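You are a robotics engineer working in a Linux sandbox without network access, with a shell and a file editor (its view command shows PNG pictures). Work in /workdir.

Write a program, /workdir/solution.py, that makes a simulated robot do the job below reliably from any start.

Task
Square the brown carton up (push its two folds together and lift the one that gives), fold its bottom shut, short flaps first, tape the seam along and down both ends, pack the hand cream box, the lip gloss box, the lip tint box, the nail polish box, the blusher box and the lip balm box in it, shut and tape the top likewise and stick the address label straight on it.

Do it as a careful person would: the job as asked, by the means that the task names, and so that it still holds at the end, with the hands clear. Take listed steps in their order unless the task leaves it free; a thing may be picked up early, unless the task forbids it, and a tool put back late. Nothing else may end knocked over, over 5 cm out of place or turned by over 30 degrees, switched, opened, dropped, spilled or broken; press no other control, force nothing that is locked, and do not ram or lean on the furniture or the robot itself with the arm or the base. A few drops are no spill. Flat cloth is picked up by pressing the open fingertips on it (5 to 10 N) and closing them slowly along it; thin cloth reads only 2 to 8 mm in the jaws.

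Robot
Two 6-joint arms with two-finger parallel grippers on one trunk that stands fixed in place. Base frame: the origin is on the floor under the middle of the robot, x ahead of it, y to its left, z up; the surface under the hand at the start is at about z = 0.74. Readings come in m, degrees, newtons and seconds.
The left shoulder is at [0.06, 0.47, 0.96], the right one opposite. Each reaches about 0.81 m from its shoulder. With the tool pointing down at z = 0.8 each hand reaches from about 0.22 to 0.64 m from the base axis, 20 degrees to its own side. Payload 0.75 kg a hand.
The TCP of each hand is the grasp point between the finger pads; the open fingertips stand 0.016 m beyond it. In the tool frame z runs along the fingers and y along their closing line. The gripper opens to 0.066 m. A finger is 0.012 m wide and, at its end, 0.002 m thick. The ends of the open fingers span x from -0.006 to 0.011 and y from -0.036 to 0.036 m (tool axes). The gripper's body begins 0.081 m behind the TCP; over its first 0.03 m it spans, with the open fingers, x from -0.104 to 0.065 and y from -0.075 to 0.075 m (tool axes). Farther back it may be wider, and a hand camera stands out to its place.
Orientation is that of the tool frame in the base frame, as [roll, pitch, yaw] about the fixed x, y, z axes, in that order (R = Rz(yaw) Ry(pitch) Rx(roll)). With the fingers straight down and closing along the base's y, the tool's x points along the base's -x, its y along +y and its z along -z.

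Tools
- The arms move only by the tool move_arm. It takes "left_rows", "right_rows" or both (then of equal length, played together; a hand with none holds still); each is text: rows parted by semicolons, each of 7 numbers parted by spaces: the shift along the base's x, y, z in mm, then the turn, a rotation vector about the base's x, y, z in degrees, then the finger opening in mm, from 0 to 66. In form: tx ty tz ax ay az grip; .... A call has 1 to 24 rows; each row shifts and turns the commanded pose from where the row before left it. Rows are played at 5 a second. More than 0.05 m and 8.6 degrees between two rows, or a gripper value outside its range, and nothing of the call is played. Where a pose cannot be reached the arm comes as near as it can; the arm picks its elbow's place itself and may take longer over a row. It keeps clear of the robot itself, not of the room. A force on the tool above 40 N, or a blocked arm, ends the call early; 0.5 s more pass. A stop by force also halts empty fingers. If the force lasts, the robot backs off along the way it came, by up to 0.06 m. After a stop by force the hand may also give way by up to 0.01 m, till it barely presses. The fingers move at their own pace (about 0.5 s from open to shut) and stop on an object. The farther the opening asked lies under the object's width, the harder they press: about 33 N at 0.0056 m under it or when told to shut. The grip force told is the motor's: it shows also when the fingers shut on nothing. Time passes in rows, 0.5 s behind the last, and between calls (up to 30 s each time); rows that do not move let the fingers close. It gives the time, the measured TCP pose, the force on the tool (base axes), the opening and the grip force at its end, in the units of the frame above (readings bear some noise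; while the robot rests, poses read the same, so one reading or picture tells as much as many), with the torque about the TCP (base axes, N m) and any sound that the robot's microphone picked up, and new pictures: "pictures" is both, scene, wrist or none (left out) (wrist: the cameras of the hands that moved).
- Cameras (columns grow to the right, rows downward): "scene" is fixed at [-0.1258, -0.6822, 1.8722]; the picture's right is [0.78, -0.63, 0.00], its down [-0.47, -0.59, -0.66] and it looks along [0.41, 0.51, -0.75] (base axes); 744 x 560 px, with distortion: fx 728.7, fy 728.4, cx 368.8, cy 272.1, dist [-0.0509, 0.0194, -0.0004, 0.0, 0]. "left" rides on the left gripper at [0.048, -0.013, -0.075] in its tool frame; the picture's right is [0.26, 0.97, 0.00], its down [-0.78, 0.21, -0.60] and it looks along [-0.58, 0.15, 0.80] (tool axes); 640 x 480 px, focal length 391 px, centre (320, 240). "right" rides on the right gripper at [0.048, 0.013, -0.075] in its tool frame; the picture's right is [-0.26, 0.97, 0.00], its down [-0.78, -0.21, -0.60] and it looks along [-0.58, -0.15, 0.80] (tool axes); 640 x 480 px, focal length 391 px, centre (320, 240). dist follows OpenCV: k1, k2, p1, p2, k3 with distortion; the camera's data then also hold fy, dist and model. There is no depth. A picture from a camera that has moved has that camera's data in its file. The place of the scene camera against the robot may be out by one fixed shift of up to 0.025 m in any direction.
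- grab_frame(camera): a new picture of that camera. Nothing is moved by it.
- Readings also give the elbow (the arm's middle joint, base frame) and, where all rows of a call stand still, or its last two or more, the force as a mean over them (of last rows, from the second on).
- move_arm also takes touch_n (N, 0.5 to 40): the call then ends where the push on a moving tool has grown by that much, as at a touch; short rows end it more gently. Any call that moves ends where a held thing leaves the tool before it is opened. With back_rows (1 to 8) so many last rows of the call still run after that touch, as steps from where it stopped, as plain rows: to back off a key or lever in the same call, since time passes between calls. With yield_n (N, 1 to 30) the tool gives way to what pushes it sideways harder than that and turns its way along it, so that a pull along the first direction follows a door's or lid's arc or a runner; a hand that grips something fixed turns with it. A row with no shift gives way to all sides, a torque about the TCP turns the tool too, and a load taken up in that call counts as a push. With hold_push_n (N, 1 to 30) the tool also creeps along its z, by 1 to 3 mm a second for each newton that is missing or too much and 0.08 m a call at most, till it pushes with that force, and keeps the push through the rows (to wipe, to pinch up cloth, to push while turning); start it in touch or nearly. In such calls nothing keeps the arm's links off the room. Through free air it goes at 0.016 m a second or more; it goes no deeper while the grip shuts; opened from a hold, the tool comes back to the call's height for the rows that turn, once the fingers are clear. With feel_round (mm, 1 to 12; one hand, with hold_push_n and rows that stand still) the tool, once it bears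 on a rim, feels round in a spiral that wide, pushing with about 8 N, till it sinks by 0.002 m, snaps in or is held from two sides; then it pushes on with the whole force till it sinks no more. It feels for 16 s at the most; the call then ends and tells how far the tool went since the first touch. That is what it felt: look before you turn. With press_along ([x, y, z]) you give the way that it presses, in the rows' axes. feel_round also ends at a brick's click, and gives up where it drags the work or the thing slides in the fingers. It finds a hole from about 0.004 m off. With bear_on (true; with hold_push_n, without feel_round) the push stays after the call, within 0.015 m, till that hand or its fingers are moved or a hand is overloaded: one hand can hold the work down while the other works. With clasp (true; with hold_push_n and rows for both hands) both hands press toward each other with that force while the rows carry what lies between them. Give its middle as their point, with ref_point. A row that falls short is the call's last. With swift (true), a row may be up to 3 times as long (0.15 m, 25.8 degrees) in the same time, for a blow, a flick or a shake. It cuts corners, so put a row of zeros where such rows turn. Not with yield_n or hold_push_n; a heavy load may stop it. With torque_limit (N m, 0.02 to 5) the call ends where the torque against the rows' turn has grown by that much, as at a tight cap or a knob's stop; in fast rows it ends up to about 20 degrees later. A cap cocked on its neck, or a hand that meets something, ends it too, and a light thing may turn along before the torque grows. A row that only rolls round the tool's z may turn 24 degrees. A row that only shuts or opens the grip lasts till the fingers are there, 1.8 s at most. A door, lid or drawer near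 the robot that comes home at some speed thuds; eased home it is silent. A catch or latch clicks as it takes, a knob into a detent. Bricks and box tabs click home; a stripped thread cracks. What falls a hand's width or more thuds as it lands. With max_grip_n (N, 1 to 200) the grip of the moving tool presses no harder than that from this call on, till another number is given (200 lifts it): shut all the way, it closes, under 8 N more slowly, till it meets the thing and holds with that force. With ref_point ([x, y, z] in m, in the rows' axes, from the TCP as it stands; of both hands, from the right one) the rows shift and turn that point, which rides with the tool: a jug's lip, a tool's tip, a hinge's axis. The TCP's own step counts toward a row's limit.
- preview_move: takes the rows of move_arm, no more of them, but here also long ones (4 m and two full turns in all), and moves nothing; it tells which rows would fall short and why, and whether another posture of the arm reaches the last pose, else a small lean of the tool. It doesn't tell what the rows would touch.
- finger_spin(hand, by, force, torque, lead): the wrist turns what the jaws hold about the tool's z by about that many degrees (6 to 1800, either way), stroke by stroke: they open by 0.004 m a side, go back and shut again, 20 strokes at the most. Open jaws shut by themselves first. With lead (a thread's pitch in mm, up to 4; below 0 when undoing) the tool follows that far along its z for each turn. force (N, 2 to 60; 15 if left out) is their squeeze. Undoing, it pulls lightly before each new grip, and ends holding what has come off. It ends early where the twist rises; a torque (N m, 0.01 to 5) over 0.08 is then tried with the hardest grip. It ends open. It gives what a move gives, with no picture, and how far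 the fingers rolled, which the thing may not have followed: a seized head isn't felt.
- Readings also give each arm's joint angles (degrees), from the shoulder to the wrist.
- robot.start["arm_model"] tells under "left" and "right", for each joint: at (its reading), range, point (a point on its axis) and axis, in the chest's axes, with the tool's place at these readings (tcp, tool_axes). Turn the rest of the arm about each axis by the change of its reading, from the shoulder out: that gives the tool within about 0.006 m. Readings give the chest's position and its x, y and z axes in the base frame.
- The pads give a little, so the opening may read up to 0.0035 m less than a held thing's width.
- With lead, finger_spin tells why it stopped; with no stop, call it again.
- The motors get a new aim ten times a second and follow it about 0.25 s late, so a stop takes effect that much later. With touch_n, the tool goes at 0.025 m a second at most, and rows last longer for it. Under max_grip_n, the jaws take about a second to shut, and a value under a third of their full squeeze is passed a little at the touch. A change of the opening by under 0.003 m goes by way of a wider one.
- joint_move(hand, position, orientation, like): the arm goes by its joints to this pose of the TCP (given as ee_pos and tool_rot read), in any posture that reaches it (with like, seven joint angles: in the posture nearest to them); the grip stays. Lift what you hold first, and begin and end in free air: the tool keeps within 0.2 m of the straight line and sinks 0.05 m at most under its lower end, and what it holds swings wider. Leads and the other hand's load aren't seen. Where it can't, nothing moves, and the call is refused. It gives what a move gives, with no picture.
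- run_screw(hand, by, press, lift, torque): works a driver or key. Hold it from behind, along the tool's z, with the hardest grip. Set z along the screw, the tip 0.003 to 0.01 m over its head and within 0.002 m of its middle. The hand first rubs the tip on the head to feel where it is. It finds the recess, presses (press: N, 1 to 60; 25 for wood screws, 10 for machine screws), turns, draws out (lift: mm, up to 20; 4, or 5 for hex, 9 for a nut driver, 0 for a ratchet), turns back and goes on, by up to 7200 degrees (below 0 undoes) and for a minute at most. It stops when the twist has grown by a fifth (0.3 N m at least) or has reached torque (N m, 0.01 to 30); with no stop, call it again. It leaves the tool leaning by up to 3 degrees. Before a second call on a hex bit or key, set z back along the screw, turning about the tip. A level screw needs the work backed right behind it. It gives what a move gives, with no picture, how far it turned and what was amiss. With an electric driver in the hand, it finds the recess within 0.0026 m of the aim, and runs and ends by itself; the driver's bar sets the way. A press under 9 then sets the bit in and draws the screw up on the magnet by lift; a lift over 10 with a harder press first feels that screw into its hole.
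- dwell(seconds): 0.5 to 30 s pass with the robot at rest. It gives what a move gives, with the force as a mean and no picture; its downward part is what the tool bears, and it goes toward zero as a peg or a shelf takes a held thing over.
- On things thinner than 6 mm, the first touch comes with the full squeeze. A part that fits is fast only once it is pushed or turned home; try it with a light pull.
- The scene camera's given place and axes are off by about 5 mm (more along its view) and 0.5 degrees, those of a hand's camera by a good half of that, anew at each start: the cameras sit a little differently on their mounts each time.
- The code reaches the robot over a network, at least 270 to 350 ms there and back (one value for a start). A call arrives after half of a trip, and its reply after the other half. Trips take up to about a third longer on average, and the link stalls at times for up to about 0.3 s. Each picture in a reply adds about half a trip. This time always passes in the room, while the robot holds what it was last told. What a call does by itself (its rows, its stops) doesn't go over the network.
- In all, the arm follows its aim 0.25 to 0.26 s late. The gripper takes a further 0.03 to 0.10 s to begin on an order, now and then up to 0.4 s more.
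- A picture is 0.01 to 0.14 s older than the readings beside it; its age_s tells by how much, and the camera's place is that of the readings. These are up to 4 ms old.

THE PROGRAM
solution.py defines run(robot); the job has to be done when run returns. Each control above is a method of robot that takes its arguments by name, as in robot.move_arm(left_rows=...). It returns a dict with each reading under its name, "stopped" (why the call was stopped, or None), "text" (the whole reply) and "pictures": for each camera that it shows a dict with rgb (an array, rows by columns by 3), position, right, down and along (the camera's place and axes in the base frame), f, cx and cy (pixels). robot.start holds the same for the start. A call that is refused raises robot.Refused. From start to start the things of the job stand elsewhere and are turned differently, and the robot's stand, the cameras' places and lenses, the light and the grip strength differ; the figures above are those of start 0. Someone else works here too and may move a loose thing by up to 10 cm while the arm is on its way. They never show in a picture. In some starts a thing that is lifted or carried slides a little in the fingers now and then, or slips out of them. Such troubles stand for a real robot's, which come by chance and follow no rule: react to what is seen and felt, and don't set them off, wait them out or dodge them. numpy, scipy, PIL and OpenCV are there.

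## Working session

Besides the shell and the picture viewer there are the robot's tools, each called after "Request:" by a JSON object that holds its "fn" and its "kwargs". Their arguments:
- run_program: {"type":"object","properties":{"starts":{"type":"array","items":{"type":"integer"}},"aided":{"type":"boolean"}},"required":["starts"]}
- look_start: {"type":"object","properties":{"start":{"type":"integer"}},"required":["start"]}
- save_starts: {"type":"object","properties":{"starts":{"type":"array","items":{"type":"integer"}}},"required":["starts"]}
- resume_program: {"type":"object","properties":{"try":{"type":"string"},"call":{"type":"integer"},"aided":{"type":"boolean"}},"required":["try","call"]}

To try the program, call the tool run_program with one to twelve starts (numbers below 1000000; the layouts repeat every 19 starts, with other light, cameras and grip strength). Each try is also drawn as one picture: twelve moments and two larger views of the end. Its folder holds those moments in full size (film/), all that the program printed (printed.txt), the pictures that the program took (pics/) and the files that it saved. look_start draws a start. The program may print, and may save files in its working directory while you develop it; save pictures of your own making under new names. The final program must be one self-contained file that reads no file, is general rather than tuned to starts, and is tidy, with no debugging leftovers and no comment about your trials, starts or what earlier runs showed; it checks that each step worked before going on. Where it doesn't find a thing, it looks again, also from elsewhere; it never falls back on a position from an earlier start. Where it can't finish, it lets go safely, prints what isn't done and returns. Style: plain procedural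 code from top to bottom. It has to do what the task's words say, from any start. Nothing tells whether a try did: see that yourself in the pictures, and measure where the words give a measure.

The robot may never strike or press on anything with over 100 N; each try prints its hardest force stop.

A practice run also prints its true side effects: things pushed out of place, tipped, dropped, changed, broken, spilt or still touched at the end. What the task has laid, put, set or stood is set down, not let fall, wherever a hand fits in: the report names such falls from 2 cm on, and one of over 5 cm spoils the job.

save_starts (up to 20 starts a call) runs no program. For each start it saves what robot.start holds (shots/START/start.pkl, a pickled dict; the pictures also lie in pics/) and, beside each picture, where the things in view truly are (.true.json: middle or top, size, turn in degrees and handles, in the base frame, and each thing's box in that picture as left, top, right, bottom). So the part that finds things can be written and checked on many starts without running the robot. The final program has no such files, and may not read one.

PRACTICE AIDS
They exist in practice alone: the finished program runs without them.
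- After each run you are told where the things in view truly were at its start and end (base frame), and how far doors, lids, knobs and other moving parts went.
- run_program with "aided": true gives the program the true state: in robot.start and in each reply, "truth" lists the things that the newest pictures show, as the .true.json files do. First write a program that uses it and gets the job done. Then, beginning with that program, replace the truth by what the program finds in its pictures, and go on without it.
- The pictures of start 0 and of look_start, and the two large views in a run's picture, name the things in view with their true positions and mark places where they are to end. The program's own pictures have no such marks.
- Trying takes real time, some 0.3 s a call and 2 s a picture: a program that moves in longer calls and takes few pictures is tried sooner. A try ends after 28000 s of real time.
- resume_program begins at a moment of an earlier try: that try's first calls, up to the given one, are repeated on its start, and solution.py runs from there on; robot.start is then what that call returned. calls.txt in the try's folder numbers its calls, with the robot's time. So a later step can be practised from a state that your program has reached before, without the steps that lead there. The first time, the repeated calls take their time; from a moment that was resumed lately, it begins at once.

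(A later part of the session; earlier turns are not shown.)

Request:
{"fn": "run_program", "kwargs": {"starts": [0,1,4,6,8,9,10,12,13,16], "aided": true}}

```text
start 0: the program ran to its end; ended at 108 s after 31 calls; force stops 0; side effects: none; picture: runs/045_start0/film.png
truly, at the start (base frame, m): brown carton middle [0.471, 0.068, 0.742], turned -121.0 degrees; hand cream box middle [0.606, 0.33, 0.762], turned -92.0 degrees; lip gloss box middle [0.608, 0.405, 0.758], turned -92.0 degrees; lip tint box middle [0.464, 0.259, 0.759], turned -92.0 degrees; nail polish box middle [0.604, 0.255, 0.762], turned -92.0 degrees; blusher box middle [0.466, 0.334, 0.757], turned -92.0 degrees; lip balm box middle [0.468, 0.409, 0.758], turned -92.0 degrees; address label middle [0.429, -0.448, 0.82], turned -85.0 degrees; brown carton back bottom flap middle [0.328, -0.009, 0.751], turned to 0.0 degrees (shut 90.0, open 0.0); brown carton back wall middle [0.399, -0.052, 0.751], turned to 178.0 degrees (shut 90.0, open 0.0); brown carton right bottom flap middle [0.315, -0.037, 0.744], turned to -0.0 degrees (shut 90.0, open 0.0); brown carton right wall middle [0.384, -0.078, 0.744], turned to 2.0 degrees (shut 90.0, open 0.0); brown carton front bottom flap middle [0.399, 0.111, 0.742], turned to 0.0 degrees (shut 90.0, open 0.0); brown carton back top flap middle [0.471, -0.095, 0.751], turned to 0.0 degrees (shut 90.0, open 0.0); brown carton left bottom flap middle [0.418, 0.135, 0.748], turned to 0.0 degrees (shut 90.0, open 0.0); brown carton right top flap middle [0.453, -0.119, 0.744], turned to -0.0 degrees (shut 90.0, open 0.0)
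truly, at the end (base frame, m): brown carton middle [0.411, 0.039, 0.742], turned -88.0 degrees; hand cream box middle [0.606, 0.33, 0.762], turned -92.0 degrees; brown carton inside top [0.369, 0.038, 0.813], turned -88.0 degrees; lip gloss box middle [0.608, 0.405, 0.758], turned -92.0 degrees; nail polish box middle [0.604, 0.255, 0.762], turned -92.0 degrees; blusher box middle [0.466, 0.334, 0.757], turned -92.0 degrees; lip balm box middle [0.468, 0.409, 0.758], turned -92.0 degrees; address label middle [0.429, -0.448, 0.82], turned -85.0 degrees; brown carton back wall middle [0.415, -0.101, 0.751], turned to 178.0 degrees (shut 90.0, open 0.0); brown carton left wall middle [0.411, 0.069, 0.748], turned to 2.0 degrees (shut 90.0, open 0.0); brown carton back bottom flap middle [0.331, -0.103, 0.751], turned to 0.0 degrees (shut 90.0, open 0.0); brown carton left bottom flap middle [0.331, 0.067, 0.748], turned to 0.0 degrees (shut 90.0, open 0.0); brown carton back top flap middle [0.499, -0.099, 0.751], turned to 0.0 degrees (shut 90.0, open 0.0); brown carton left top flap middle [0.491, 0.071, 0.748], turned to 0.0 degrees (shut 90.0, open 0.0); brown carton front bottom flap middle [0.328, 0.037, 0.742], turned to 0.1 degrees (shut 90.0, open 0.0); brown carton front top flap middle [0.495, 0.041, 0.742], turned to 0.2 degrees (shut 90.0, open 0.0)
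truly, parts that move: brown carton back bottom flap turns from 90 (shut) to 0 (open) degrees: 0 at the start, 0 to 0 on the way, 0 at the end; brown carton back wall turns from 90 (shut) to 0 (open) degrees: 178 at the start, 178 to 178 on the way, 178 at the end; brown carton right bottom flap turns from 90 (shut) to 0 (open) degrees: -0 at the start, -0 to -0 on the way, 0 at the end; brown carton right wall turns from 90 (shut) to 0 (open) degrees: 2 at the start, 2 to 2 on the way, 2 at the end; brown carton front bottom flap turns from 90 (shut) to 0 (open) degrees: 0 at the start, 0 to 0.1 on the way, 0.1 at the end; brown carton back top flap turns from 90 (shut) to 0 (open) degrees: 0 at the start, 0 to 0 on the way, 0 at the end; brown carton left bottom flap turns from 90 (shut) to 0 (open) degrees: 0 at the start, 0 to 0 on the way, 0 at the end; brown carton right top flap turns from 90 (shut) to 0 (open) degrees: -0 at the start, -0 to -0 on the way, 0 at the end

start 1: the program ran to its end; ended at 168 s after 51 calls; force stops 0; side effects: none; picture: runs/045_start1/film.png
truly, at the start (base frame, m): brown carton middle [0.473, 0.07, 0.742], turned -108.0 degrees; hand cream box middle [0.636, 0.324, 0.762], turned -95.0 degrees; brown carton inside top [0.433, 0.083, 0.813], turned -108.0 degrees; lip gloss box middle [0.643, 0.399, 0.758], turned -95.0 degrees; lip tint box middle [0.49, 0.261, 0.759], turned -95.0 degrees; nail polish box middle [0.63, 0.249, 0.762], turned -95.0 degrees; blusher box middle [0.497, 0.336, 0.757], turned -95.0 degrees; lip balm box middle [0.503, 0.411, 0.758], turned -95.0 degrees; address label middle [0.475, -0.433, 0.82], turned -105.0 degrees; brown carton back bottom flap middle [0.35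, -0.037, 0.751], turned to 0.0 degrees (shut 90.0, open 0.0); brown carton right bottom flap middle [0.345, -0.067, 0.744], turned to -0.0 degrees (shut 90.0, open 0.0); brown carton back wall middle [0.43, -0.063, 0.751], turned to 178.0 degrees (shut 90.0, open 0.0); brown carton right wall middle [0.421, -0.092, 0.744], turned to 2.0 degrees (shut 90.0, open 0.0); brown carton front bottom flap middle [0.393, 0.096, 0.742], turned to 0.0 degrees (shut 90.0, open 0.0); brown carton left bottom flap middle [0.406, 0.123, 0.748], turned to 0.0 degrees (shut 90.0, open 0.0); white goods tray middle [0.566, 0.33, 0.746], turned -95.0 degrees
truly, at the end (base frame, m): brown carton middle [0.352, 0.129, 0.742], turned -93.0 degrees; hand cream box middle [0.636, 0.324, 0.762], turned -95.0 degrees; brown carton inside top [0.31, 0.131, 0.813], turned -93.0 degrees; lip gloss box middle [0.643, 0.399, 0.758], turned -95.0 degrees; lip tint box middle [0.49, 0.261, 0.759], turned -95.0 degrees; nail polish box middle [0.63, 0.249, 0.762], turned -95.0 degrees; blusher box middle [0.497, 0.336, 0.757], turned -95.0 degrees; lip balm box middle [0.503, 0.411, 0.758], turned -95.0 degrees; address label middle [0.475, -0.433, 0.82], turned -105.0 degrees; brown carton back wall middle [0.346, 0.016, 0.828], turned to 144.1 degrees (shut 90.0, open 0.0); brown carton back bottom flap middle [0.263, 0.02, 0.828], turned to 0.0 degrees (shut 90.0, open 0.0); brown carton back top flap middle [0.43, 0.012, 0.827], turned to 1.1 degrees (shut 90.0, open 0.0); brown carton right wall middle [0.344, -0.029, 0.783], turned to 35.9 degrees (shut 90.0, open 0.0); brown carton left wall middle [0.355, 0.173, 0.786], turned to 35.9 degrees (shut 90.0, open 0.0); brown carton left bottom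 flap middle [0.275, 0.177, 0.786], turned to 0.0 degrees (shut 90.0, open 0.0); brown carton right bottom flap middle [0.264, -0.024, 0.783], turned to 0.0 degrees (shut 90.0, open 0.0)
truly, parts that move: brown carton back bottom flap turns from 90 (shut) to 0 (open) degrees: 0 at the start, 0 to 0 on the way, 0 at the end; brown carton right bottom flap turns from 90 (shut) to 0 (open) degrees: -0 at the start, -0 to -0 on the way, 0 at the end; brown carton back wall turns from 90 (shut) to 0 (open) degrees: 178 at the start, 99.2 to 178 on the way, 144.1 at the end; brown carton right wall turns from 90 (shut) to 0 (open) degrees: 2 at the start, 2 to 35.9 on the way, 35.9 at the end; brown carton front bottom flap turns from 90 (shut) to 0 (open) degrees: 0 at the start, 0 to 0.1 on the way, 0.1 at the end; brown carton left bottom flap turns from 90 (shut) to 0 (open) degrees: 0 at the start, 0 to 0 on the way, 0 at the end; brown carton back top flap turns from 90 (shut) to 0 (open) degrees: 0 at the start, -0.1 to 1.2 on the way, 1.1 at the end; brown carton left wall turns from 90 (shut) to 0 (open) degrees: 2 at the start, 2 to 80.8 on the way, 35.9 at the end

start 4: the program ran to its end; ended at 106 s after 29 calls; force stops 0; side effects: pc carton left is still touched; picture: runs/045_start4/film.png
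truly, at the start (base frame, m): brown carton middle [0.468, 0.092, 0.742], turned -93.0 degrees; hand cream box middle [0.473, 0.352, 0.762], turned 89.0 degrees; brown carton inside top [0.426, 0.094, 0.813], turned -93.0 degrees; lip gloss box middle [0.471, 0.277, 0.758], turned 89.0 degrees; lip tint box middle [0.615, 0.423, 0.759], turned 89.0 degrees; nail polish box middle [0.475, 0.427, 0.762], turned 89.0 degrees; blusher box middle [0.613, 0.348, 0.757], turned 89.0 degrees; lip balm box middle [0.611, 0.273, 0.758], turned 89.0 degrees; address label middle [0.415, -0.383, 0.82], turned -87.0 degrees; brown carton back bottom flap middle [0.378, -0.044, 0.751], turned to 0.0 degrees (shut 90.0, open 0.0); brown carton right bottom flap middle [0.381, -0.074, 0.744], turned to -0.0 degrees (shut 90.0, open 0.0); brown carton back wall middle [0.462, -0.047, 0.751], turned to 178.0 degrees (shut 90.0, open 0.0); brown carton right wall middle [0.461, -0.078, 0.744], turned to 2.0 degrees (shut 90.0, open 0.0); brown carton front bottom flap middle [0.384, 0.096, 0.742], turned to 0.0 degrees (shut 90.0, open 0.0); white goods tray middle [0.543, 0.35, 0.746], turned 89.0 degrees; brown carton left bottom flap middle [0.39, 0.126, 0.748], turned to 0.0 degrees (shut 90.0, open 0.0)
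truly, at the end (base frame, m): brown carton middle [0.391, 0.084, 0.742], turned -93.0 degrees; hand cream box middle [0.473, 0.352, 0.762], turned 89.0 degrees; brown carton inside top [0.349, 0.086, 0.813], turned -93.0 degrees; lip gloss box middle [0.471, 0.277, 0.758], turned 89.0 degrees; lip tint box middle [0.615, 0.423, 0.759], turned 89.0 degrees; nail polish box middle [0.475, 0.427, 0.762], turned 89.0 degrees; blusher box middle [0.613, 0.348, 0.757], turned 89.0 degrees; lip balm box middle [0.611, 0.273, 0.758], turned 89.0 degrees; address label middle [0.415, -0.383, 0.82], turned -87.0 degrees; brown carton right wall middle [0.381, -0.086, 0.744], turned to 2.0 degrees (shut 90.0, open 0.0); brown carton left wall middle [0.393, 0.114, 0.748], turned to 2.0 degrees (shut 90.0, open 0.0); brown carton back wall middle [0.382, -0.056, 0.751], turned to 178.0 degrees (shut 90.0, open 0.0); brown carton right bottom flap middle [0.301, -0.081, 0.744], turned to -0.0 degrees (shut 90.0, open 0.0); brown carton right top flap middle [0.46, -0.091, 0.744], turned to 0.0 degrees (shut 90.0, open 0.0); brown carton left bottom flap middle [0.313, 0.119, 0.748], turned to 0.0 degrees (shut 90.0, open 0.0); brown carton back bottom flap middle [0.299, -0.051, 0.751], turned to 0.0 degrees (shut 90.0, open 0.0)
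truly, parts that move: brown carton back bottom flap turns from 90 (shut) to 0 (open) degrees: 0 at the start, 0 to 0 on the way, 0 at the end; brown carton right bottom flap turns from 90 (shut) to 0 (open) degrees: -0 at the start, -0 to -0 on the way, -0 at the end; brown carton back wall turns from 90 (shut) to 0 (open) degrees: 178 at the start, 178 to 178 on the way, 178 at the end; brown carton right wall turns from 90 (shut) to 0 (open) degrees: 2 at the start, 2 to 2 on the way, 2 at the end; brown carton front bottom flap turns from 90 (shut) to 0 (open) degrees: 0 at the start, 0 to 0.1 on the way, 0.1 at the end; brown carton left bottom flap turns from 90 (shut) to 0 (open) degrees: 0 at the start, 0 to 0 on the way, 0 at the end; brown carton left wall turns from 90 (shut) to 0 (open) degrees: 2 at the start, 2 to 2 on the way, 2 at the end; brown carton left top flap turns from 90 (shut) to 0 (open) degrees: 0 at the start, 0 to 0 on the way, 0 at the end

start 6: the program ran to its end; ended at 105 s after 29 calls; force stops 0; side effects: pc carton left is still touched; picture: runs/045_start6/film.png
truly, at the start (base frame, m): brown carton middle [0.393, 0.153, 0.742], turned -88.0 degrees; hand cream box middle [0.533, 0.43, 0.762], turned -89.0 degrees; brown carton inside top [0.351, 0.152, 0.813], turned -88.0 degrees; lip gloss box middle [0.531, 0.505, 0.758], turned -89.0 degrees; lip tint box middle [0.394, 0.352, 0.759], turned -89.0 degrees; nail polish box middle [0.534, 0.355, 0.762], turned -89.0 degrees; blusher box middle [0.393, 0.427, 0.757], turned -89.0 degrees; lip balm box middle [0.391, 0.502, 0.758], turned -89.0 degrees; address label middle [0.393, -0.34, 0.82], turned -80.0 degrees; brown carton back bottom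 flap middle [0.314, 0.01, 0.751], turned to 0.0 degrees (shut 90.0, open 0.0); brown carton back wall middle [0.398, 0.013, 0.751], turned to 178.0 degrees (shut 90.0, open 0.0); brown carton front bottom flap middle [0.309, 0.15, 0.742], turned to 0.0 degrees (shut 90.0, open 0.0); brown carton left bottom flap middle [0.312, 0.181, 0.748], turned to 0.0 degrees (shut 90.0, open 0.0); brown carton left wall middle [0.392, 0.183, 0.748], turned to 2.0 degrees (shut 90.0, open 0.0); brown carton back top flap middle [0.481, 0.016, 0.751], turned to 0.0 degrees (shut 90.0, open 0.0); white goods tray middle [0.463, 0.429, 0.746], turned -89.0 degrees
truly, at the end (base frame, m): brown carton middle [0.4, 0.142, 0.742], turned -102.0 degrees; hand cream box middle [0.533, 0.43, 0.762], turned -89.0 degrees; brown carton inside top [0.359, 0.151, 0.813], turned -102.0 degrees; lip gloss box middle [0.531, 0.505, 0.758], turned -89.0 degrees; lip tint box middle [0.394, 0.352, 0.759], turned -89.0 degrees; nail polish box middle [0.534, 0.355, 0.762], turned -89.0 degrees; blusher box middle [0.393, 0.427, 0.757], turned -89.0 degrees; lip balm box middle [0.391, 0.502, 0.758], turned -89.0 degrees; address label middle [0.393, -0.34, 0.82], turned -80.0 degrees; brown carton left wall middle [0.406, 0.172, 0.748], turned to 2.0 degrees (shut 90.0, open 0.0); brown carton back wall middle [0.372, 0.005, 0.751], turned to 178.0 degrees (shut 90.0, open 0.0); brown carton left bottom flap middle [0.328, 0.188, 0.748], turned to 0.0 degrees (shut 90.0, open 0.0); brown carton back bottom flap middle [0.29, 0.022, 0.751], turned to 0.0 degrees (shut 90.0, open 0.0); brown carton left top flap middle [0.484, 0.156, 0.748], turned to 0.0 degrees (shut 90.0, open 0.0); brown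 carton back top flap middle [0.454, -0.012, 0.751], turned to 0.0 degrees (shut 90.0, open 0.0); red tape gun middle [0.405, -0.196, 0.774], turned 10.0 degrees
truly, parts that move: brown carton back bottom flap turns from 90 (shut) to 0 (open) degrees: 0 at the start, 0 to 0 on the way, 0 at the end; brown carton back wall turns from 90 (shut) to 0 (open) degrees: 178 at the start, 178 to 178 on the way, 178 at the end; brown carton front bottom flap turns from 90 (shut) to 0 (open) degrees: 0 at the start, 0 to 0.1 on the way, 0.1 at the end; brown carton left bottom flap turns from 90 (shut) to 0 (open) degrees: 0 at the start, 0 to 0 on the way, 0 at the end; brown carton left wall turns from 90 (shut) to 0 (open) degrees: 2 at the start, 2 to 2 on the way, 2 at the end; brown carton back top flap turns from 90 (shut) to 0 (open) degrees: 0 at the start, 0 to 0 on the way, 0 at the end; brown carton front top flap turns from 90 (shut) to 0 (open) degrees: 0 at the start, 0 to 0.1 on the way, 0.1 at the end; brown carton left top flap turns from 90 (shut) to 0 (open) degrees: 0 at the start, 0 to 0 on the way, 0 at the end

start 8: the program ran to its end; ended at 166 s after 50 calls; force stops 0; side effects: none; picture: runs/045_start8/film.png
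truly, at the start (base frame, m): brown carton middle [0.43, -0.02, 0.742], turned -89.0 degrees; hand cream box middle [0.508, 0.23, 0.762], turned -90.0 degrees; brown carton inside top [0.388, -0.02, 0.813], turned -89.0 degrees; lip gloss box middle [0.508, 0.305, 0.758], turned -90.0 degrees; lip tint box middle [0.368, 0.155, 0.759], turned -90.0 degrees; nail polish box middle [0.508, 0.155, 0.762], turned -90.0 degrees; blusher box middle [0.368, 0.23, 0.757], turned -90.0 degrees; lip balm box middle [0.368, 0.305, 0.758], turned -90.0 degrees; address label middle [0.397, -0.551, 0.82], turned -92.0 degrees; white goods tray middle [0.438, 0.23, 0.746], turned -90.0 degrees; brown carton front bottom flap middle [0.346, -0.021, 0.742], turned to 0.0 degrees (shut 90.0, open 0.0); brown carton left bottom flap middle [0.349, 0.009, 0.748], turned to 0.0 degrees (shut 90.0, open 0.0); brown carton back bottom flap middle [0.348, -0.161, 0.751], turned to 0.0 degrees (shut 90.0, open 0.0); brown carton right bottom flap middle [0.353, -0.191, 0.744], turned to -0.0 degrees (shut 90.0, open 0.0); brown carton left wall middle [0.429, 0.011, 0.748], turned to 2.0 degrees (shut 90.0, open 0.0); brown carton back wall middle [0.432, -0.159, 0.751], turned to 178.0 degrees (shut 90.0, open 0.0)
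truly, at the end (base frame, m): brown carton middle [0.434, -0.007, 0.742], turned -89.0 degrees; hand cream box middle [0.508, 0.23, 0.762], turned -90.0 degrees; brown carton inside top [0.392, -0.008, 0.813], turned -89.0 degrees; lip gloss box middle [0.508, 0.305, 0.758], turned -90.0 degrees; lip tint box middle [0.368, 0.155, 0.759], turned -90.0 degrees; nail polish box middle [0.508, 0.155, 0.762], turned -90.0 degrees; blusher box middle [0.368, 0.23, 0.757], turned -90.0 degrees; lip balm box middle [0.368, 0.305, 0.758], turned -90.0 degrees; address label middle [0.397, -0.551, 0.82], turned -92.0 degrees; brown carton back bottom flap middle [0.353, -0.149, 0.75], turned to 0.3 degrees (shut 90.0, open 0.0); brown carton left bottom flap middle [0.353, 0.021, 0.748], turned to 0.1 degrees (shut 90.0, open 0.0); brown carton right bottom flap middle [0.357, -0.179, 0.744], turned to -0.0 degrees (shut 90.0, open 0.0); brown carton back wall middle [0.436, -0.147, 0.751], turned to 178.0 degrees (shut 90.0, open 0.0); brown carton left wall middle [0.433, 0.023, 0.748], turned to 2.0 degrees (shut 90.0, open 0.0); brown carton front bottom flap middle [0.35, -0.009, 0.742], turned to 0.1 degrees (shut 90.0, open 0.0); brown carton left top flap middle [0.513, 0.024, 0.748], turned to 0.1 degrees (shut 90.0, open 0.0)
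truly, parts that move: brown carton front bottom flap turns from 90 (shut) to 0 (open) degrees: 0 at the start, 0 to 0.1 on the way, 0.1 at the end; brown carton left bottom flap turns from 90 (shut) to 0 (open) degrees: 0 at the start, 0 to 0.1 on the way, 0.1 at the end; brown carton back bottom flap turns from 90 (shut) to 0 (open) degrees: 0 at the start, 0 to 0.3 on the way, 0.3 at the end; brown carton right bottom flap turns from 90 (shut) to 0 (open) degrees: -0 at the start, -0 to -0 on the way, -0 at the end; brown carton left wall turns from 90 (shut) to 0 (open) degrees: 2 at the start, 2 to 2.1 on the way, 2 at the end; brown carton back wall turns from 90 (shut) to 0 (open) degrees: 178 at the start, 178 to 178 on the way, 178 at the end; brown carton left top flap turns from 90 (shut) to 0 (open) degrees: 0 at the start, 0 to 0.1 on the way, 0.1 at the end; brown carton front top flap turns from 90 (shut) to 0 (open) degrees: 0 at the start, 0 to 0.1 on the way, 0 at the end

start 9: the program ran to its end; ended at 72 s after 17 calls; force stops 0; side effects: none; picture: runs/045_start9/film.png
truly, at the start (base frame, m): brown carton middle [0.388, -0.032, 0.742], turned 1.0 degrees; hand cream box middle [0.385, 0.383, 0.762], turned 1.0 degrees; brown carton inside top [0.389, -0.075, 0.813], turned 1.0 degrees; lip gloss box middle [0.31, 0.382, 0.758], turned 1.0 degrees; lip tint box middle [0.462, 0.244, 0.759], turned 1.0 degrees; nail polish box middle [0.46, 0.384, 0.762], turned 1.0 degrees; blusher box middle [0.387, 0.243, 0.757], turned 1.0 degrees; lip balm box middle [0.312, 0.242, 0.758], turned 1.0 degrees; address label middle [0.419, -0.53, 0.82], turned -100.0 degrees; brown carton left wall middle [0.358, -0.033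, 0.748], turned to 2.0 degrees (shut 90.0, open 0.0); brown carton left bottom flap middle [0.36, -0.113, 0.748], turned to 0.0 degrees (shut 90.0, open 0.0); brown carton left top flap middle [0.356, 0.047, 0.748], turned to 0.0 degrees (shut 90.0, open 0.0); brown carton front bottom flap middle [0.39, -0.116, 0.742], turned to 0.0 degrees (shut 90.0, open 0.0); brown carton front top flap middle [0.386, 0.051, 0.742], turned to 0.0 degrees (shut 90.0, open 0.0); white goods tray middle [0.386, 0.313, 0.746], turned 1.0 degrees; brown carton back wall middle [0.528, -0.029, 0.751], turned to 178.0 degrees (shut 90.0, open 0.0)
truly, at the end (base frame, m): hand cream box middle [0.385, 0.383, 0.762], turned 1.0 degrees; brown carton inside top [0.389, -0.075, 0.813], turned 1.0 degrees; lip gloss box middle [0.31, 0.382, 0.758], turned 1.0 degrees; lip tint box middle [0.462, 0.244, 0.759], turned 1.0 degrees; nail polish box middle [0.46, 0.384, 0.762], turned 1.0 degrees; blusher box middle [0.387, 0.243, 0.757], turned 1.0 degrees; lip balm box middle [0.312, 0.242, 0.758], turned 1.0 degrees; address label middle [0.419, -0.53, 0.82], turned -100.0 degrees; red tape gun middle [0.48, -0.399, 0.774], turned -10.0 degrees; white goods tray middle [0.386, 0.313, 0.746], turned 1.0 degrees; label feeder middle [0.444, -0.535, 0.782], turned -100.0 degrees; white tool tray middle [0.476, -0.469, 0.746], turned -100.0 degrees; brown carton left bottom flap middle [0.36, -0.113, 0.748], turned to 0.0 degrees (shut 90.0, open 0.0); brown carton front bottom flap middle [0.39, -0.116, 0.742], turned to 0.0 degrees (shut 90.0, open 0.0); brown carton back bottom flap middle [0.53, -0.113, 0.751], turned to 0.0 degrees (shut 90.0, open 0.0); lilac t-shirt middle [0.688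, 0.491, 0.78], its own corners (two of the hem, then the upper outer ends) [[0.693, 0.572, 0.747], [0.711, 0.496, 0.746], [0.59, 0.475, 0.746], [0.761, 0.552, 0.748]], the middle of its top edge [0.635, 0.399, 0.747], 17% lying open
truly, parts that move: brown carton left wall turns from 90 (shut) to 0 (open) degrees: 2 at the start, 2 to 2 on the way, 2 at the end; brown carton left bottom flap turns from 90 (shut) to 0 (open) degrees: 0 at the start, 0 to 0 on the way, 0 at the end; brown carton left top flap turns from 90 (shut) to 0 (open) degrees: 0 at the start, 0 to 0 on the way, 0 at the end; brown carton front bottom flap turns from 90 (shut) to 0 (open) degrees: 0 at the start, 0 to 0 on the way, 0 at the end; brown carton front top flap turns from 90 (shut) to 0 (open) degrees: 0 at the start, 0 to 0 on the way, 0 at the end; brown carton back wall turns from 90 (shut) to 0 (open) degrees: 178 at the start, 178 to 178 on the way, 178 at the end; brown carton back top flap turns from 90 (shut) to 0 (open) degrees: 0 at the start, 0 to 0 on the way, 0 at the end; brown carton back bottom flap turns from 90 (shut) to 0 (open) degrees: 0 at the start, 0 to 0 on the way, 0 at the end

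start 10: the program ran to its end; ended at 71 s after 17 calls; force stops 0; side effects: none; picture: runs/045_start10/film.png
truly, at the start (base frame, m): hand cream box middle [0.508, 0.23, 0.762], turned -90.0 degrees; brown carton inside top [0.479, -0.008, 0.813], turned 179.0 degrees; lip gloss box middle [0.508, 0.305, 0.758], turned -90.0 degrees; lip tint box middle [0.368, 0.155, 0.759], turned -90.0 degrees; nail polish box middle [0.508, 0.155, 0.762], turned -90.0 degrees; blusher box middle [0.368, 0.23, 0.757], turned -90.0 degrees; lip balm box middle [0.368, 0.305, 0.758], turned -90.0 degrees; address label middle [0.417, -0.552, 0.82], turned -90.0 degrees; brown carton back wall middle [0.339, -0.046, 0.751], turned to 178.0 degrees (shut 90.0, open 0.0); brown carton back top flap middle [0.336, -0.13, 0.751], turned to 0.0 degrees (shut 90.0, open 0.0); brown carton right top flap middle [0.306, -0.126, 0.744], turned to -0.0 degrees (shut 90.0, open 0.0); brown carton back bottom flap middle [0.341, 0.037, 0.751], turned to 0.0 degrees (shut 90.0, open 0.0); brown carton front top flap middle [0.476, -0.134, 0.742], turned to 0.0 degrees (shut 90.0, open 0.0); brown carton left wall middle [0.509, -0.051, 0.748], turned to 2.0 degrees (shut 90.0, open 0.0); brown carton front bottom flap middle [0.481, 0.034, 0.742], turned to 0.0 degrees (shut 90.0, open 0.0); white goods tray middle [0.438, 0.23, 0.746], turned -90.0 degrees
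truly, at the end (base frame, m): hand cream box middle [0.508, 0.23, 0.762], turned -90.0 degrees; lip gloss box middle [0.508, 0.305, 0.758], turned -90.0 degrees; lip tint box middle [0.368, 0.155, 0.759], turned -90.0 degrees; nail polish box middle [0.508, 0.155, 0.762], turned -90.0 degrees; blusher box middle [0.368, 0.23, 0.757], turned -90.0 degrees; lip balm box middle [0.368, 0.305, 0.758], turned -90.0 degrees; address label middle [0.417, -0.552, 0.82], turned -90.0 degrees; red tape gun middle [0.454, -0.411, 0.774], turned 0.0 degrees; white goods tray middle [0.438, 0.23, 0.746], turned -90.0 degrees; white tool tray middle [0.462, -0.482, 0.746], turned -90.0 degrees; label feeder middle [0.443, -0.552, 0.782], turned -90.0 degrees; brown carton back top flap middle [0.336, -0.13, 0.751], turned to 0.0 degrees (shut 90.0, open 0.0); brown carton front top flap middle [0.476, -0.134, 0.742], turned to 0.0 degrees (shut 90.0, open 0.0); lilac t-shirt middle [0.638, 0.491, 0.78], its own corners (two of the hem, then the upper outer ends) [[0.642, 0.572, 0.747], [0.66, 0.496, 0.746], [0.54, 0.475, 0.746], [0.711, 0.552, 0.748]], the middle of its top edge [0.585, 0.399, 0.747], 17% lying open; brown carton left top flap middle [0.507, -0.131, 0.748], turned to 0.0 degrees (shut 90.0, open 0.0); brown carton right top flap middle [0.306, -0.126, 0.744], turned to -0.0 degrees (shut 90.0, open 0.0)
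truly, parts that move: brown carton back wall turns from 90 (shut) to 0 (open) degrees: 178 at the start, 178 to 178 on the way, 178 at the end; brown carton back top flap turns from 90 (shut) to 0 (open) degrees: 0 at the start, 0 to 0 on the way, 0 at the end; brown carton right top flap turns from 90 (shut) to 0 (open) degrees: -0 at the start, -0 to -0 on the way, -0 at the end; brown carton back bottom flap turns from 90 (shut) to 0 (open) degrees: 0 at the start, 0 to 0 on the way, 0 at the end; brown carton front top flap turns from 90 (shut) to 0 (open) degrees: 0 at the start, 0 to 0 on the way, 0 at the end; brown carton left wall turns from 90 (shut) to 0 (open) degrees: 2 at the start, 2 to 2 on the way, 2 at the end; brown carton front bottom flap turns from 90 (shut) to 0 (open) degrees: 0 at the start, 0 to 0 on the way, 0 at the end; brown carton left top flap turns from 90 (shut) to 0 (open) degrees: 0 at the start, 0 to 0 on the way, 0 at the end

start 12: the program ran to its end; ended at 107 s after 31 calls; force stops 0; side effects: none; picture: runs/045_start12/film.png
truly, at the start (base frame, m): hand cream box middle [0.442, 0.437, 0.762], turned 79.0 degrees; brown carton inside top [0.464, 0.153, 0.813], turned -89.0 degrees; lip gloss box middle [0.428, 0.364, 0.758], turned 79.0 degrees; lip tint box middle [0.594, 0.484, 0.759], turned 79.0 degrees; nail polish box middle [0.457, 0.511, 0.762], turned 79.0 degrees; blusher box middle [0.58, 0.41, 0.757], turned 79.0 degrees; lip balm box middle [0.565, 0.336, 0.758], turned 79.0 degrees; address label middle [0.46, -0.359, 0.82], turned -88.0 degrees; brown carton back bottom flap middle [0.425, 0.012, 0.751], turned to 0.0 degrees (shut 90.0, open 0.0); brown carton back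 wall middle [0.509, 0.014, 0.751], turned to 178.0 degrees (shut 90.0, open 0.0); brown carton front bottom flap middle [0.422, 0.152, 0.742], turned to 0.0 degrees (shut 90.0, open 0.0); brown carton left bottom flap middle [0.425, 0.183, 0.748], turned to 0.0 degrees (shut 90.0, open 0.0); brown carton left wall middle [0.505, 0.184, 0.748], turned to 2.0 degrees (shut 90.0, open 0.0); brown carton back top flap middle [0.593, 0.016, 0.751], turned to 0.0 degrees (shut 90.0, open 0.0); red tape gun middle [0.492, -0.218, 0.774], turned 2.0 degrees; brown carton front top flap middle [0.59, 0.156, 0.742], turned to 0.0 degrees (shut 90.0, open 0.0)
truly, at the end (base frame, m): brown carton middle [0.418, 0.12, 0.742], turned -91.0 degrees; hand cream box middle [0.442, 0.437, 0.762], turned 79.0 degrees; brown carton inside top [0.376, 0.121, 0.813], turned -91.0 degrees; lip gloss box middle [0.428, 0.364, 0.758], turned 79.0 degrees; lip tint box middle [0.594, 0.484, 0.759], turned 79.0 degrees; nail polish box middle [0.457, 0.511, 0.762], turned 79.0 degrees; blusher box middle [0.58, 0.41, 0.757], turned 79.0 degrees; lip balm box middle [0.565, 0.336, 0.758], turned 79.0 degrees; address label middle [0.46, -0.359, 0.82], turned -88.0 degrees; brown carton back wall middle [0.417, -0.02, 0.751], turned to 178.0 degrees (shut 90.0, open 0.0); brown carton left wall middle [0.419, 0.15, 0.748], turned to 2.0 degrees (shut 90.0, open 0.0); brown carton back bottom flap middle [0.333, -0.019, 0.751], turned to 0.0 degrees (shut 90.0, open 0.0); brown carton left bottom flap middle [0.339, 0.151, 0.748], turned to 0.0 degrees (shut 90.0, open 0.0); brown carton left top flap middle [0.499, 0.15, 0.748], turned to 0.0 degrees (shut 90.0, open 0.0); brown carton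 back top flap middle [0.501, -0.021, 0.751], turned to 0.0 degrees (shut 90.0, open 0.0); brown carton front bottom flap middle [0.335, 0.121, 0.742], turned to 0.1 degrees (shut 90.0, open 0.0)
truly, parts that move: brown carton back bottom flap turns from 90 (shut) to 0 (open) degrees: 0 at the start, 0 to 0 on the way, 0 at the end; brown carton back wall turns from 90 (shut) to 0 (open) degrees: 178 at the start, 178 to 178 on the way, 178 at the end; brown carton front bottom flap turns from 90 (shut) to 0 (open) degrees: 0 at the start, 0 to 0.1 on the way, 0.1 at the end; brown carton left bottom flap turns from 90 (shut) to 0 (open) degrees: 0 at the start, 0 to 0 on the way, 0 at the end; brown carton left wall turns from 90 (shut) to 0 (open) degrees: 2 at the start, 2 to 2 on the way, 2 at the end; brown carton back top flap turns from 90 (shut) to 0 (open) degrees: 0 at the start, 0 to 0 on the way, 0 at the end; brown carton front top flap turns from 90 (shut) to 0 (open) degrees: 0 at the start, 0 to 0.1 on the way, 0.1 at the end; brown carton left top flap turns from 90 (shut) to 0 (open) degrees: 0 at the start, 0 to 0 on the way, 0 at the end

start 13: the program ran to its end; ended at 24 s after 9 calls; force stops 0; side effects: none; picture: runs/045_start13/film.png
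truly, at the start (base frame, m): hand cream box middle [0.467, 0.409, 0.762], turned -76.0 degrees; brown carton inside top [0.465, 0.088, 0.813], turned -175.0 degrees; lip gloss box middle [0.449, 0.482, 0.758], turned -76.0 degrees; lip tint box middle [0.349, 0.303, 0.759], turned -76.0 degrees; nail polish box middle [0.485, 0.336, 0.762], turned -76.0 degrees; blusher box middle [0.331, 0.376, 0.757], turned -76.0 degrees; lip balm box middle [0.313, 0.448, 0.758], turned -76.0 degrees; address label middle [0.383, -0.331, 0.82], turned -90.0 degrees; brown carton back top flap middle [0.338, -0.05, 0.751], turned to 0.0 degrees (shut 90.0, open 0.0); brown carton back wall middle [0.33, 0.033, 0.751], turned to 178.0 degrees (shut 90.0, open 0.0); brown carton right top flap middle [0.308, -0.049, 0.744], turned to -0.0 degrees (shut 90.0, open 0.0); brown carton front top flap middle [0.477, -0.037, 0.742], turned to 0.0 degrees (shut 90.0, open 0.0); brown carton back bottom flap middle [0.322, 0.116, 0.751], turned to 0.0 degrees (shut 90.0, open 0.0); brown carton left top flap middle [0.507, -0.031, 0.748], turned to 0.0 degrees (shut 90.0, open 0.0); red tape gun middle [0.419, -0.191, 0.774], turned 0.0 degrees; brown carton left wall middle [0.499, 0.049, 0.748], turned to 2.0 degrees (shut 90.0, open 0.0)
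truly, at the end (base frame, m): hand cream box middle [0.467, 0.409, 0.762], turned -76.0 degrees; brown carton inside top [0.465, 0.088, 0.813], turned -175.0 degrees; lip gloss box middle [0.449, 0.482, 0.758], turned -76.0 degrees; lip tint box middle [0.349, 0.303, 0.759], turned -76.0 degrees; nail polish box middle [0.485, 0.336, 0.762], turned -76.0 degrees; blusher box middle [0.331, 0.376, 0.757], turned -76.0 degrees; lip balm box middle [0.313, 0.448, 0.758], turned -76.0 degrees; address label middle [0.383, -0.331, 0.82], turned -90.0 degrees; label feeder middle [0.409, -0.331, 0.782], turned -90.0 degrees; white goods tray middle [0.399, 0.392, 0.746], turned -76.0 degrees; white tool tray middle [0.428, -0.261, 0.746], turned -90.0 degrees
truly, parts that move: brown carton back top flap turns from 90 (shut) to 0 (open) degrees: 0 at the start, 0 to 0 on the way, 0 at the end; brown carton back wall turns from 90 (shut) to 0 (open) degrees: 178 at the start, 178 to 178 on the way, 178 at the end; brown carton right top flap turns from 90 (shut) to 0 (open) degrees: -0 at the start, -0 to -0 on the way, -0 at the end; brown carton front top flap turns from 90 (shut) to 0 (open) degrees: 0 at the start, 0 to 0 on the way, 0 at the end; brown carton back bottom flap turns from 90 (shut) to 0 (open) degrees: 0 at the start, 0 to 0 on the way, 0 at the end; brown carton left top flap turns from 90 (shut) to 0 (open) degrees: 0 at the start, 0 to 0 on the way, 0 at the end; brown carton left wall turns from 90 (shut) to 0 (open) degrees: 2 at the start, 2 to 2 on the way, 2 at the end

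start 16: the program ran to its end; ended at 233 s after 78 calls; force stops 0; side effects: none; picture: runs/045_start16/film.png
truly, at the start (base frame, m): brown carton middle [0.353, 0.156, 0.742], turned -98.0 degrees; hand cream box middle [0.517, 0.441, 0.762], turned -92.0 degrees; brown carton inside top [0.311, 0.161, 0.813], turned -98.0 degrees; lip gloss box middle [0.52, 0.516, 0.758], turned -92.0 degrees; lip tint box middle [0.375, 0.37, 0.759], turned -92.0 degrees; nail polish box middle [0.515, 0.366, 0.762], turned -92.0 degrees; blusher box middle [0.377, 0.445, 0.757], turned -92.0 degrees; lip balm box middle [0.38, 0.52, 0.758], turned -92.0 degrees; address label middle [0.391, -0.328, 0.82], turned -99.0 degrees; brown carton back wall middle [0.335, 0.017, 0.751], turned to 178.0 degrees (shut 90.0, open 0.0); brown carton right wall middle [0.331, -0.013, 0.744], turned to 2.0 degrees (shut 90.0, open 0.0); brown carton back top flap middle [0.418, 0.006, 0.751], turned to 0.0 degrees (shut 90.0, open 0.0); brown carton right top flap middle [0.41, -0.023, 0.744], turned to -0.0 degrees (shut 90.0, open 0.0); brown carton back bottom flap middle [0.252, 0.028, 0.751], turned to 0.0 degrees (shut 90.0, open 0.0); brown carton right bottom flap middle [0.251, -0.002, 0.744], turned to -0.0 degrees (shut 90.0, open 0.0); brown carton front top flap middle [0.436, 0.145, 0.742], turned to 0.0 degrees (shut 90.0, open 0.0)
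truly, at the end (base frame, m): brown carton middle [0.317, 0.092, 0.859], turned -90.0 degrees; hand cream box middle [0.517, 0.441, 0.762], turned -92.0 degrees; brown carton inside top [0.389, 0.093, 0.901], turned -90.0 degrees; lip gloss box middle [0.52, 0.516, 0.758], turned -92.0 degrees; lip tint box middle [0.375, 0.37, 0.759], turned -92.0 degrees; nail polish box middle [0.515, 0.366, 0.762], turned -92.0 degrees; blusher box middle [0.377, 0.445, 0.757], turned -92.0 degrees; lip balm box middle [0.38, 0.52, 0.758], turned -92.0 degrees; address label middle [0.391, -0.328, 0.82], turned -99.0 degrees; brown carton front bottom flap middle [0.316, 0.092, 0.943], turned to -1.4 degrees (shut 90.0, open 0.0); brown carton left bottom flap middle [0.387, 0.156, 0.904], turned to 88.2 degrees (shut 90.0, open 0.0); brown carton right bottom flap middle [0.391, 0.023, 0.908], turned to 82.7 degrees (shut 90.0, open 0.0); brown carton left wall middle [0.388, 0.192, 0.859], turned to 87.2 degrees (shut 90.0, open 0.0); brown carton right wall middle [0.39, -0.012, 0.859], turned to 87.2 degrees (shut 90.0, open 0.0); brown carton back bottom flap middle [0.461, 0.087, 0.943], turned to -0.5 degrees (shut 90.0, open 0.0); brown carton back wall middle [0.461, 0.087, 0.859], turned to 92.8 degrees (shut 90.0, open 0.0)
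truly, parts that move: brown carton back wall turns from 90 (shut) to 0 (open) degrees: 178 at the start, 45 to 178 on the way, 92.8 at the end; brown carton right wall turns from 90 (shut) to 0 (open) degrees: 2 at the start, 2 to 135 on the way, 87.2 at the end; brown carton back top flap turns from 90 (shut) to 0 (open) degrees: 0 at the start, 0 to 0.6 on the way, 0.6 at the end; brown carton right top flap turns from 90 (shut) to 0 (open) degrees: -0 at the start, -0 to 0.1 on the way, 0.1 at the end; brown carton back bottom flap turns from 90 (shut) to 0 (open) degrees: 0 at the start, -6.3 to 0.6 on the way, -0.5 at the end; brown carton right bottom flap turns from 90 (shut) to 0 (open) degrees: -0 at the start, -0 to 137 on the way, 82.7 at the end; brown carton front top flap turns from 90 (shut) to 0 (open) degrees: 0 at the start, 0 to 0 on the way, 0 at the end; brown carton left bottom flap turns from 90 (shut) to 0 (open) degrees: 0 at the start, 0 to 145.8 on the way, 88.2 at the end
```

```bash
cd /workdir/runs; for s in 0 4 6 12; do echo "== $s"; cut -c1-170 045_start$s/out.txt | sed 's/\[0 0 0 0 0 0 0 0\]//; s/\[-*0 -*0 -*0 -*0 -*0 -*0 -*0 -*0\]//' ; done
```

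```text
== 0
carton at [ 0.4702  0.0692 -2.1125] -121.03722891462907 [np.int64(187), np.int64(120), np.int64(58), np.int64(65), np.int64(99), np.int64(91), np.int64(101), np.int64(88)
layout 0 off [-1 1 0] yaw err -0.037228914629059986
CKPT cal call 17 t 66.1
flat [0.4341 0.0093 0.74  ] -121.03722891462907 room 0.005431856660722531 goal [0.41 0.   0.74] -90.0 0.015
   #19 l[1 -0 5] r[-2 -0 5] box [435 9 746] X-122/-1 Yz0 sh2 
   #20 l[5 2 4] r[4 2 6] box [429 7 746] X-106/-0 Yz0 sh2 
   #21 l[4 -1 4] r[9 -1 6] box [418 -1 746] X-90/-0 Yz-0 sh2 
see_flat [0.416  0.0653] -89.88880884602088 ([0.417, 0.067, 0.742], -90.0)
flat [ 0.4153 -0.0035  0.74  ] -89.88880884602088 room 0.014239373718026915 goal [0.41 0.   0.74] -90.0 0.015
CKPT laid call 24 t 89.8
   #27 l[-0 1 7] r[-0 5 7] box [416 -2 746] X-90/-0 Yz0 sh2 
   #28 l[0 1 -0] r[-2 2 -2] box [416 -2 746] X-90/-0 Yz0 sh2 
   #29 l[-1 -0 2] r[-1 1 2] box [418 -6 746] X-90/-1 Yz0 sh2 
   #30 l[-1 -1 2] r[-0 2 2] box [418 -6 746] X-90/-1 Yz-0 sh2 
   #31 l[-15 -21 3] r[-15 21 1] box [413 -30 746] X-89/-0 Yz-0 sh2 
raised False
CKPT end call 31 t 107.5
== 4
carton at [ 0.4751  0.0936 -1.612 ] -92.35941838581785 [np.int64(90), np.int64(87), np.int64(77), np.int64(72), np.int64(90), np.int64(88), np.int64(91), np.int64(84), np
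layout 4 off [7 2 0] yaw err 0.6405816141821497
CKPT cal call 17 t 66.7
flat [0.4722 0.0236 0.74  ] -92.35941838581785 room -0.03904811015963232 goal [0.39 0.03 0.74] -90.0 -0.0002768379555267986
   #19 l[0 -0 4] r[0 1 5] box [472 24 746] X-92/-1 Yz0 sh2 
   #20 l[3 1 3] r[7 -0 6] box [398 30 746] X-90/-0 Yz0 sh2 
see_flat [0.3889 0.0984] -91.30455950619992 ([0.389, 0.098, 0.742], -91.0)
flat [0.3944 0.03   0.74  ] -91.30455950619992 room -0.001107074104176764 goal [0.39 0.03 0.74] -90.0 -0.0002768379555267986
CKPT laid call 23 t 89.3
   #26 l[1 2 7] r[-1 12 17] box [395 30 746] X-91/-0 Yz-0 sh2 
   #27 l[0 2 0] r[-3 4 -0] box [395 30 746] X-91/-0 Yz-0 sh2 
   #28 l[-3 -5 1] r[-5 5 1] box [395 24 746] X-92/-0 Yz-0 sh2 
   #29 l[-8 -13 1] r[-10 14 2] box [394 16 747] X-94/0 Yz-0 sh2 
raised False
CKPT end call 29 t 105.4
== 6
carton at [ 0.3948  0.1492 -1.536 ] -88.00667581628227 [np.int64(102), np.int64(88), np.int64(71), np.int64(69), np.int64(72), np.int64(81), np.int64(85), np.int64(88), n
layout 6 off [2 -4 0] yaw err -0.00667581628226709
CKPT cal call 17 t 65.9
flat [0.3972 0.0793 0.74  ] -88.00667581628227 room -0.023491973273172387 goal [0.39 0.09 0.74] -100.0 0.008527045336825828
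   #19 l[-0 2 1] r[0 2 5] box [397 80 746] X-88/-0 Yz-0 sh2 
   #20 l[4 2 3] r[6 0 5] box [396 89 747] X-99/-0 Yz-0 sh2 
see_flat [0.404  0.1615] -100.39697533132309 ([0.403, 0.162, 0.742], -100.0)
flat [0.3932 0.0889 0.74  ] -100.39697533132309 room 0.007250166188639773 goal [0.39 0.09 0.74] -100.0 0.008527045336825828
CKPT laid call 23 t 87.8
   #26 l[-0 2 5] r[-3 11 15] box [392 89 746] X-100/-0 Yz-0 sh2 
   #27 l[-1 2 -0] r[-2 3 1] box [392 89 746] X-100/-0 Yz-0 sh2 
   #28 l[-3 -8 2] r[-3 4 4] box [391 79 746] X-101/-0 Yz-0 sh2 
   #29 l[-7 -16 2] r[-7 10 5] box [388 70 746] X-102/-0 Yz-0 sh2 
raised False
CKPT end call 29 t 104.6
== 12
carton at [ 0.5042  0.1546 -1.5444] -88.48566277551626 [np.int64(144), np.int64(92), np.int64(82), np.int64(77), np.int64(96), np.int64(91), np.int64(102), np.int64(73), 
layout 12 off [-2 1 0] yaw err 0.5143372244837456
CKPT cal call 17 t 66.3
flat [0.506  0.0846 0.74  ] -88.48566277551626 room -0.0019024358125806773 goal [0.41 0.07 0.74] -90.0 0.015
   #19 l[2 1 3] r[-1 1 5] box [507 85 746] X-89/-0 Yz-0 sh2 
   #20 l[5 2 3] r[5 1 6] box [418 71 746] X-90/-0 Yz-0 sh2 
see_flat [0.417  0.1388] -89.86195432897878 ([0.417, 0.139, 0.742], -90.0)
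flat [0.4154 0.0694 0.74  ] -89.86195432897878 room 0.015 goal [0.41 0.07 0.74] -90.0 0.015
CKPT laid call 23 t 88.3
   #26 l[-1 2 7] r[2 -0 6] box [415 70 747] X-90/0 Yz0 sh2 
   #27 l[-2 2 0] r[-0 -1 -4] box [415 70 747] X-90/0 Yz0 sh2 
   #28 l[0 1 1] r[-1 -1 1] box [416 69 746] X-90/-0 Yz0 sh2 
   #29 l[1 1 1] r[-1 -1 1] box [416 69 746] X-90/-0 Yz0 sh2 
   #30 l[2 -1 1] r[-3 -3 -6] box [416 68 749] X-91/1 Yz0 sh2 
   #31 l[-7 -16 2] r[-15 17 -1] box [416 51 747] X-91/0 Yz0 sh2 
raised False
CKPT end call 31 t 106.9
```

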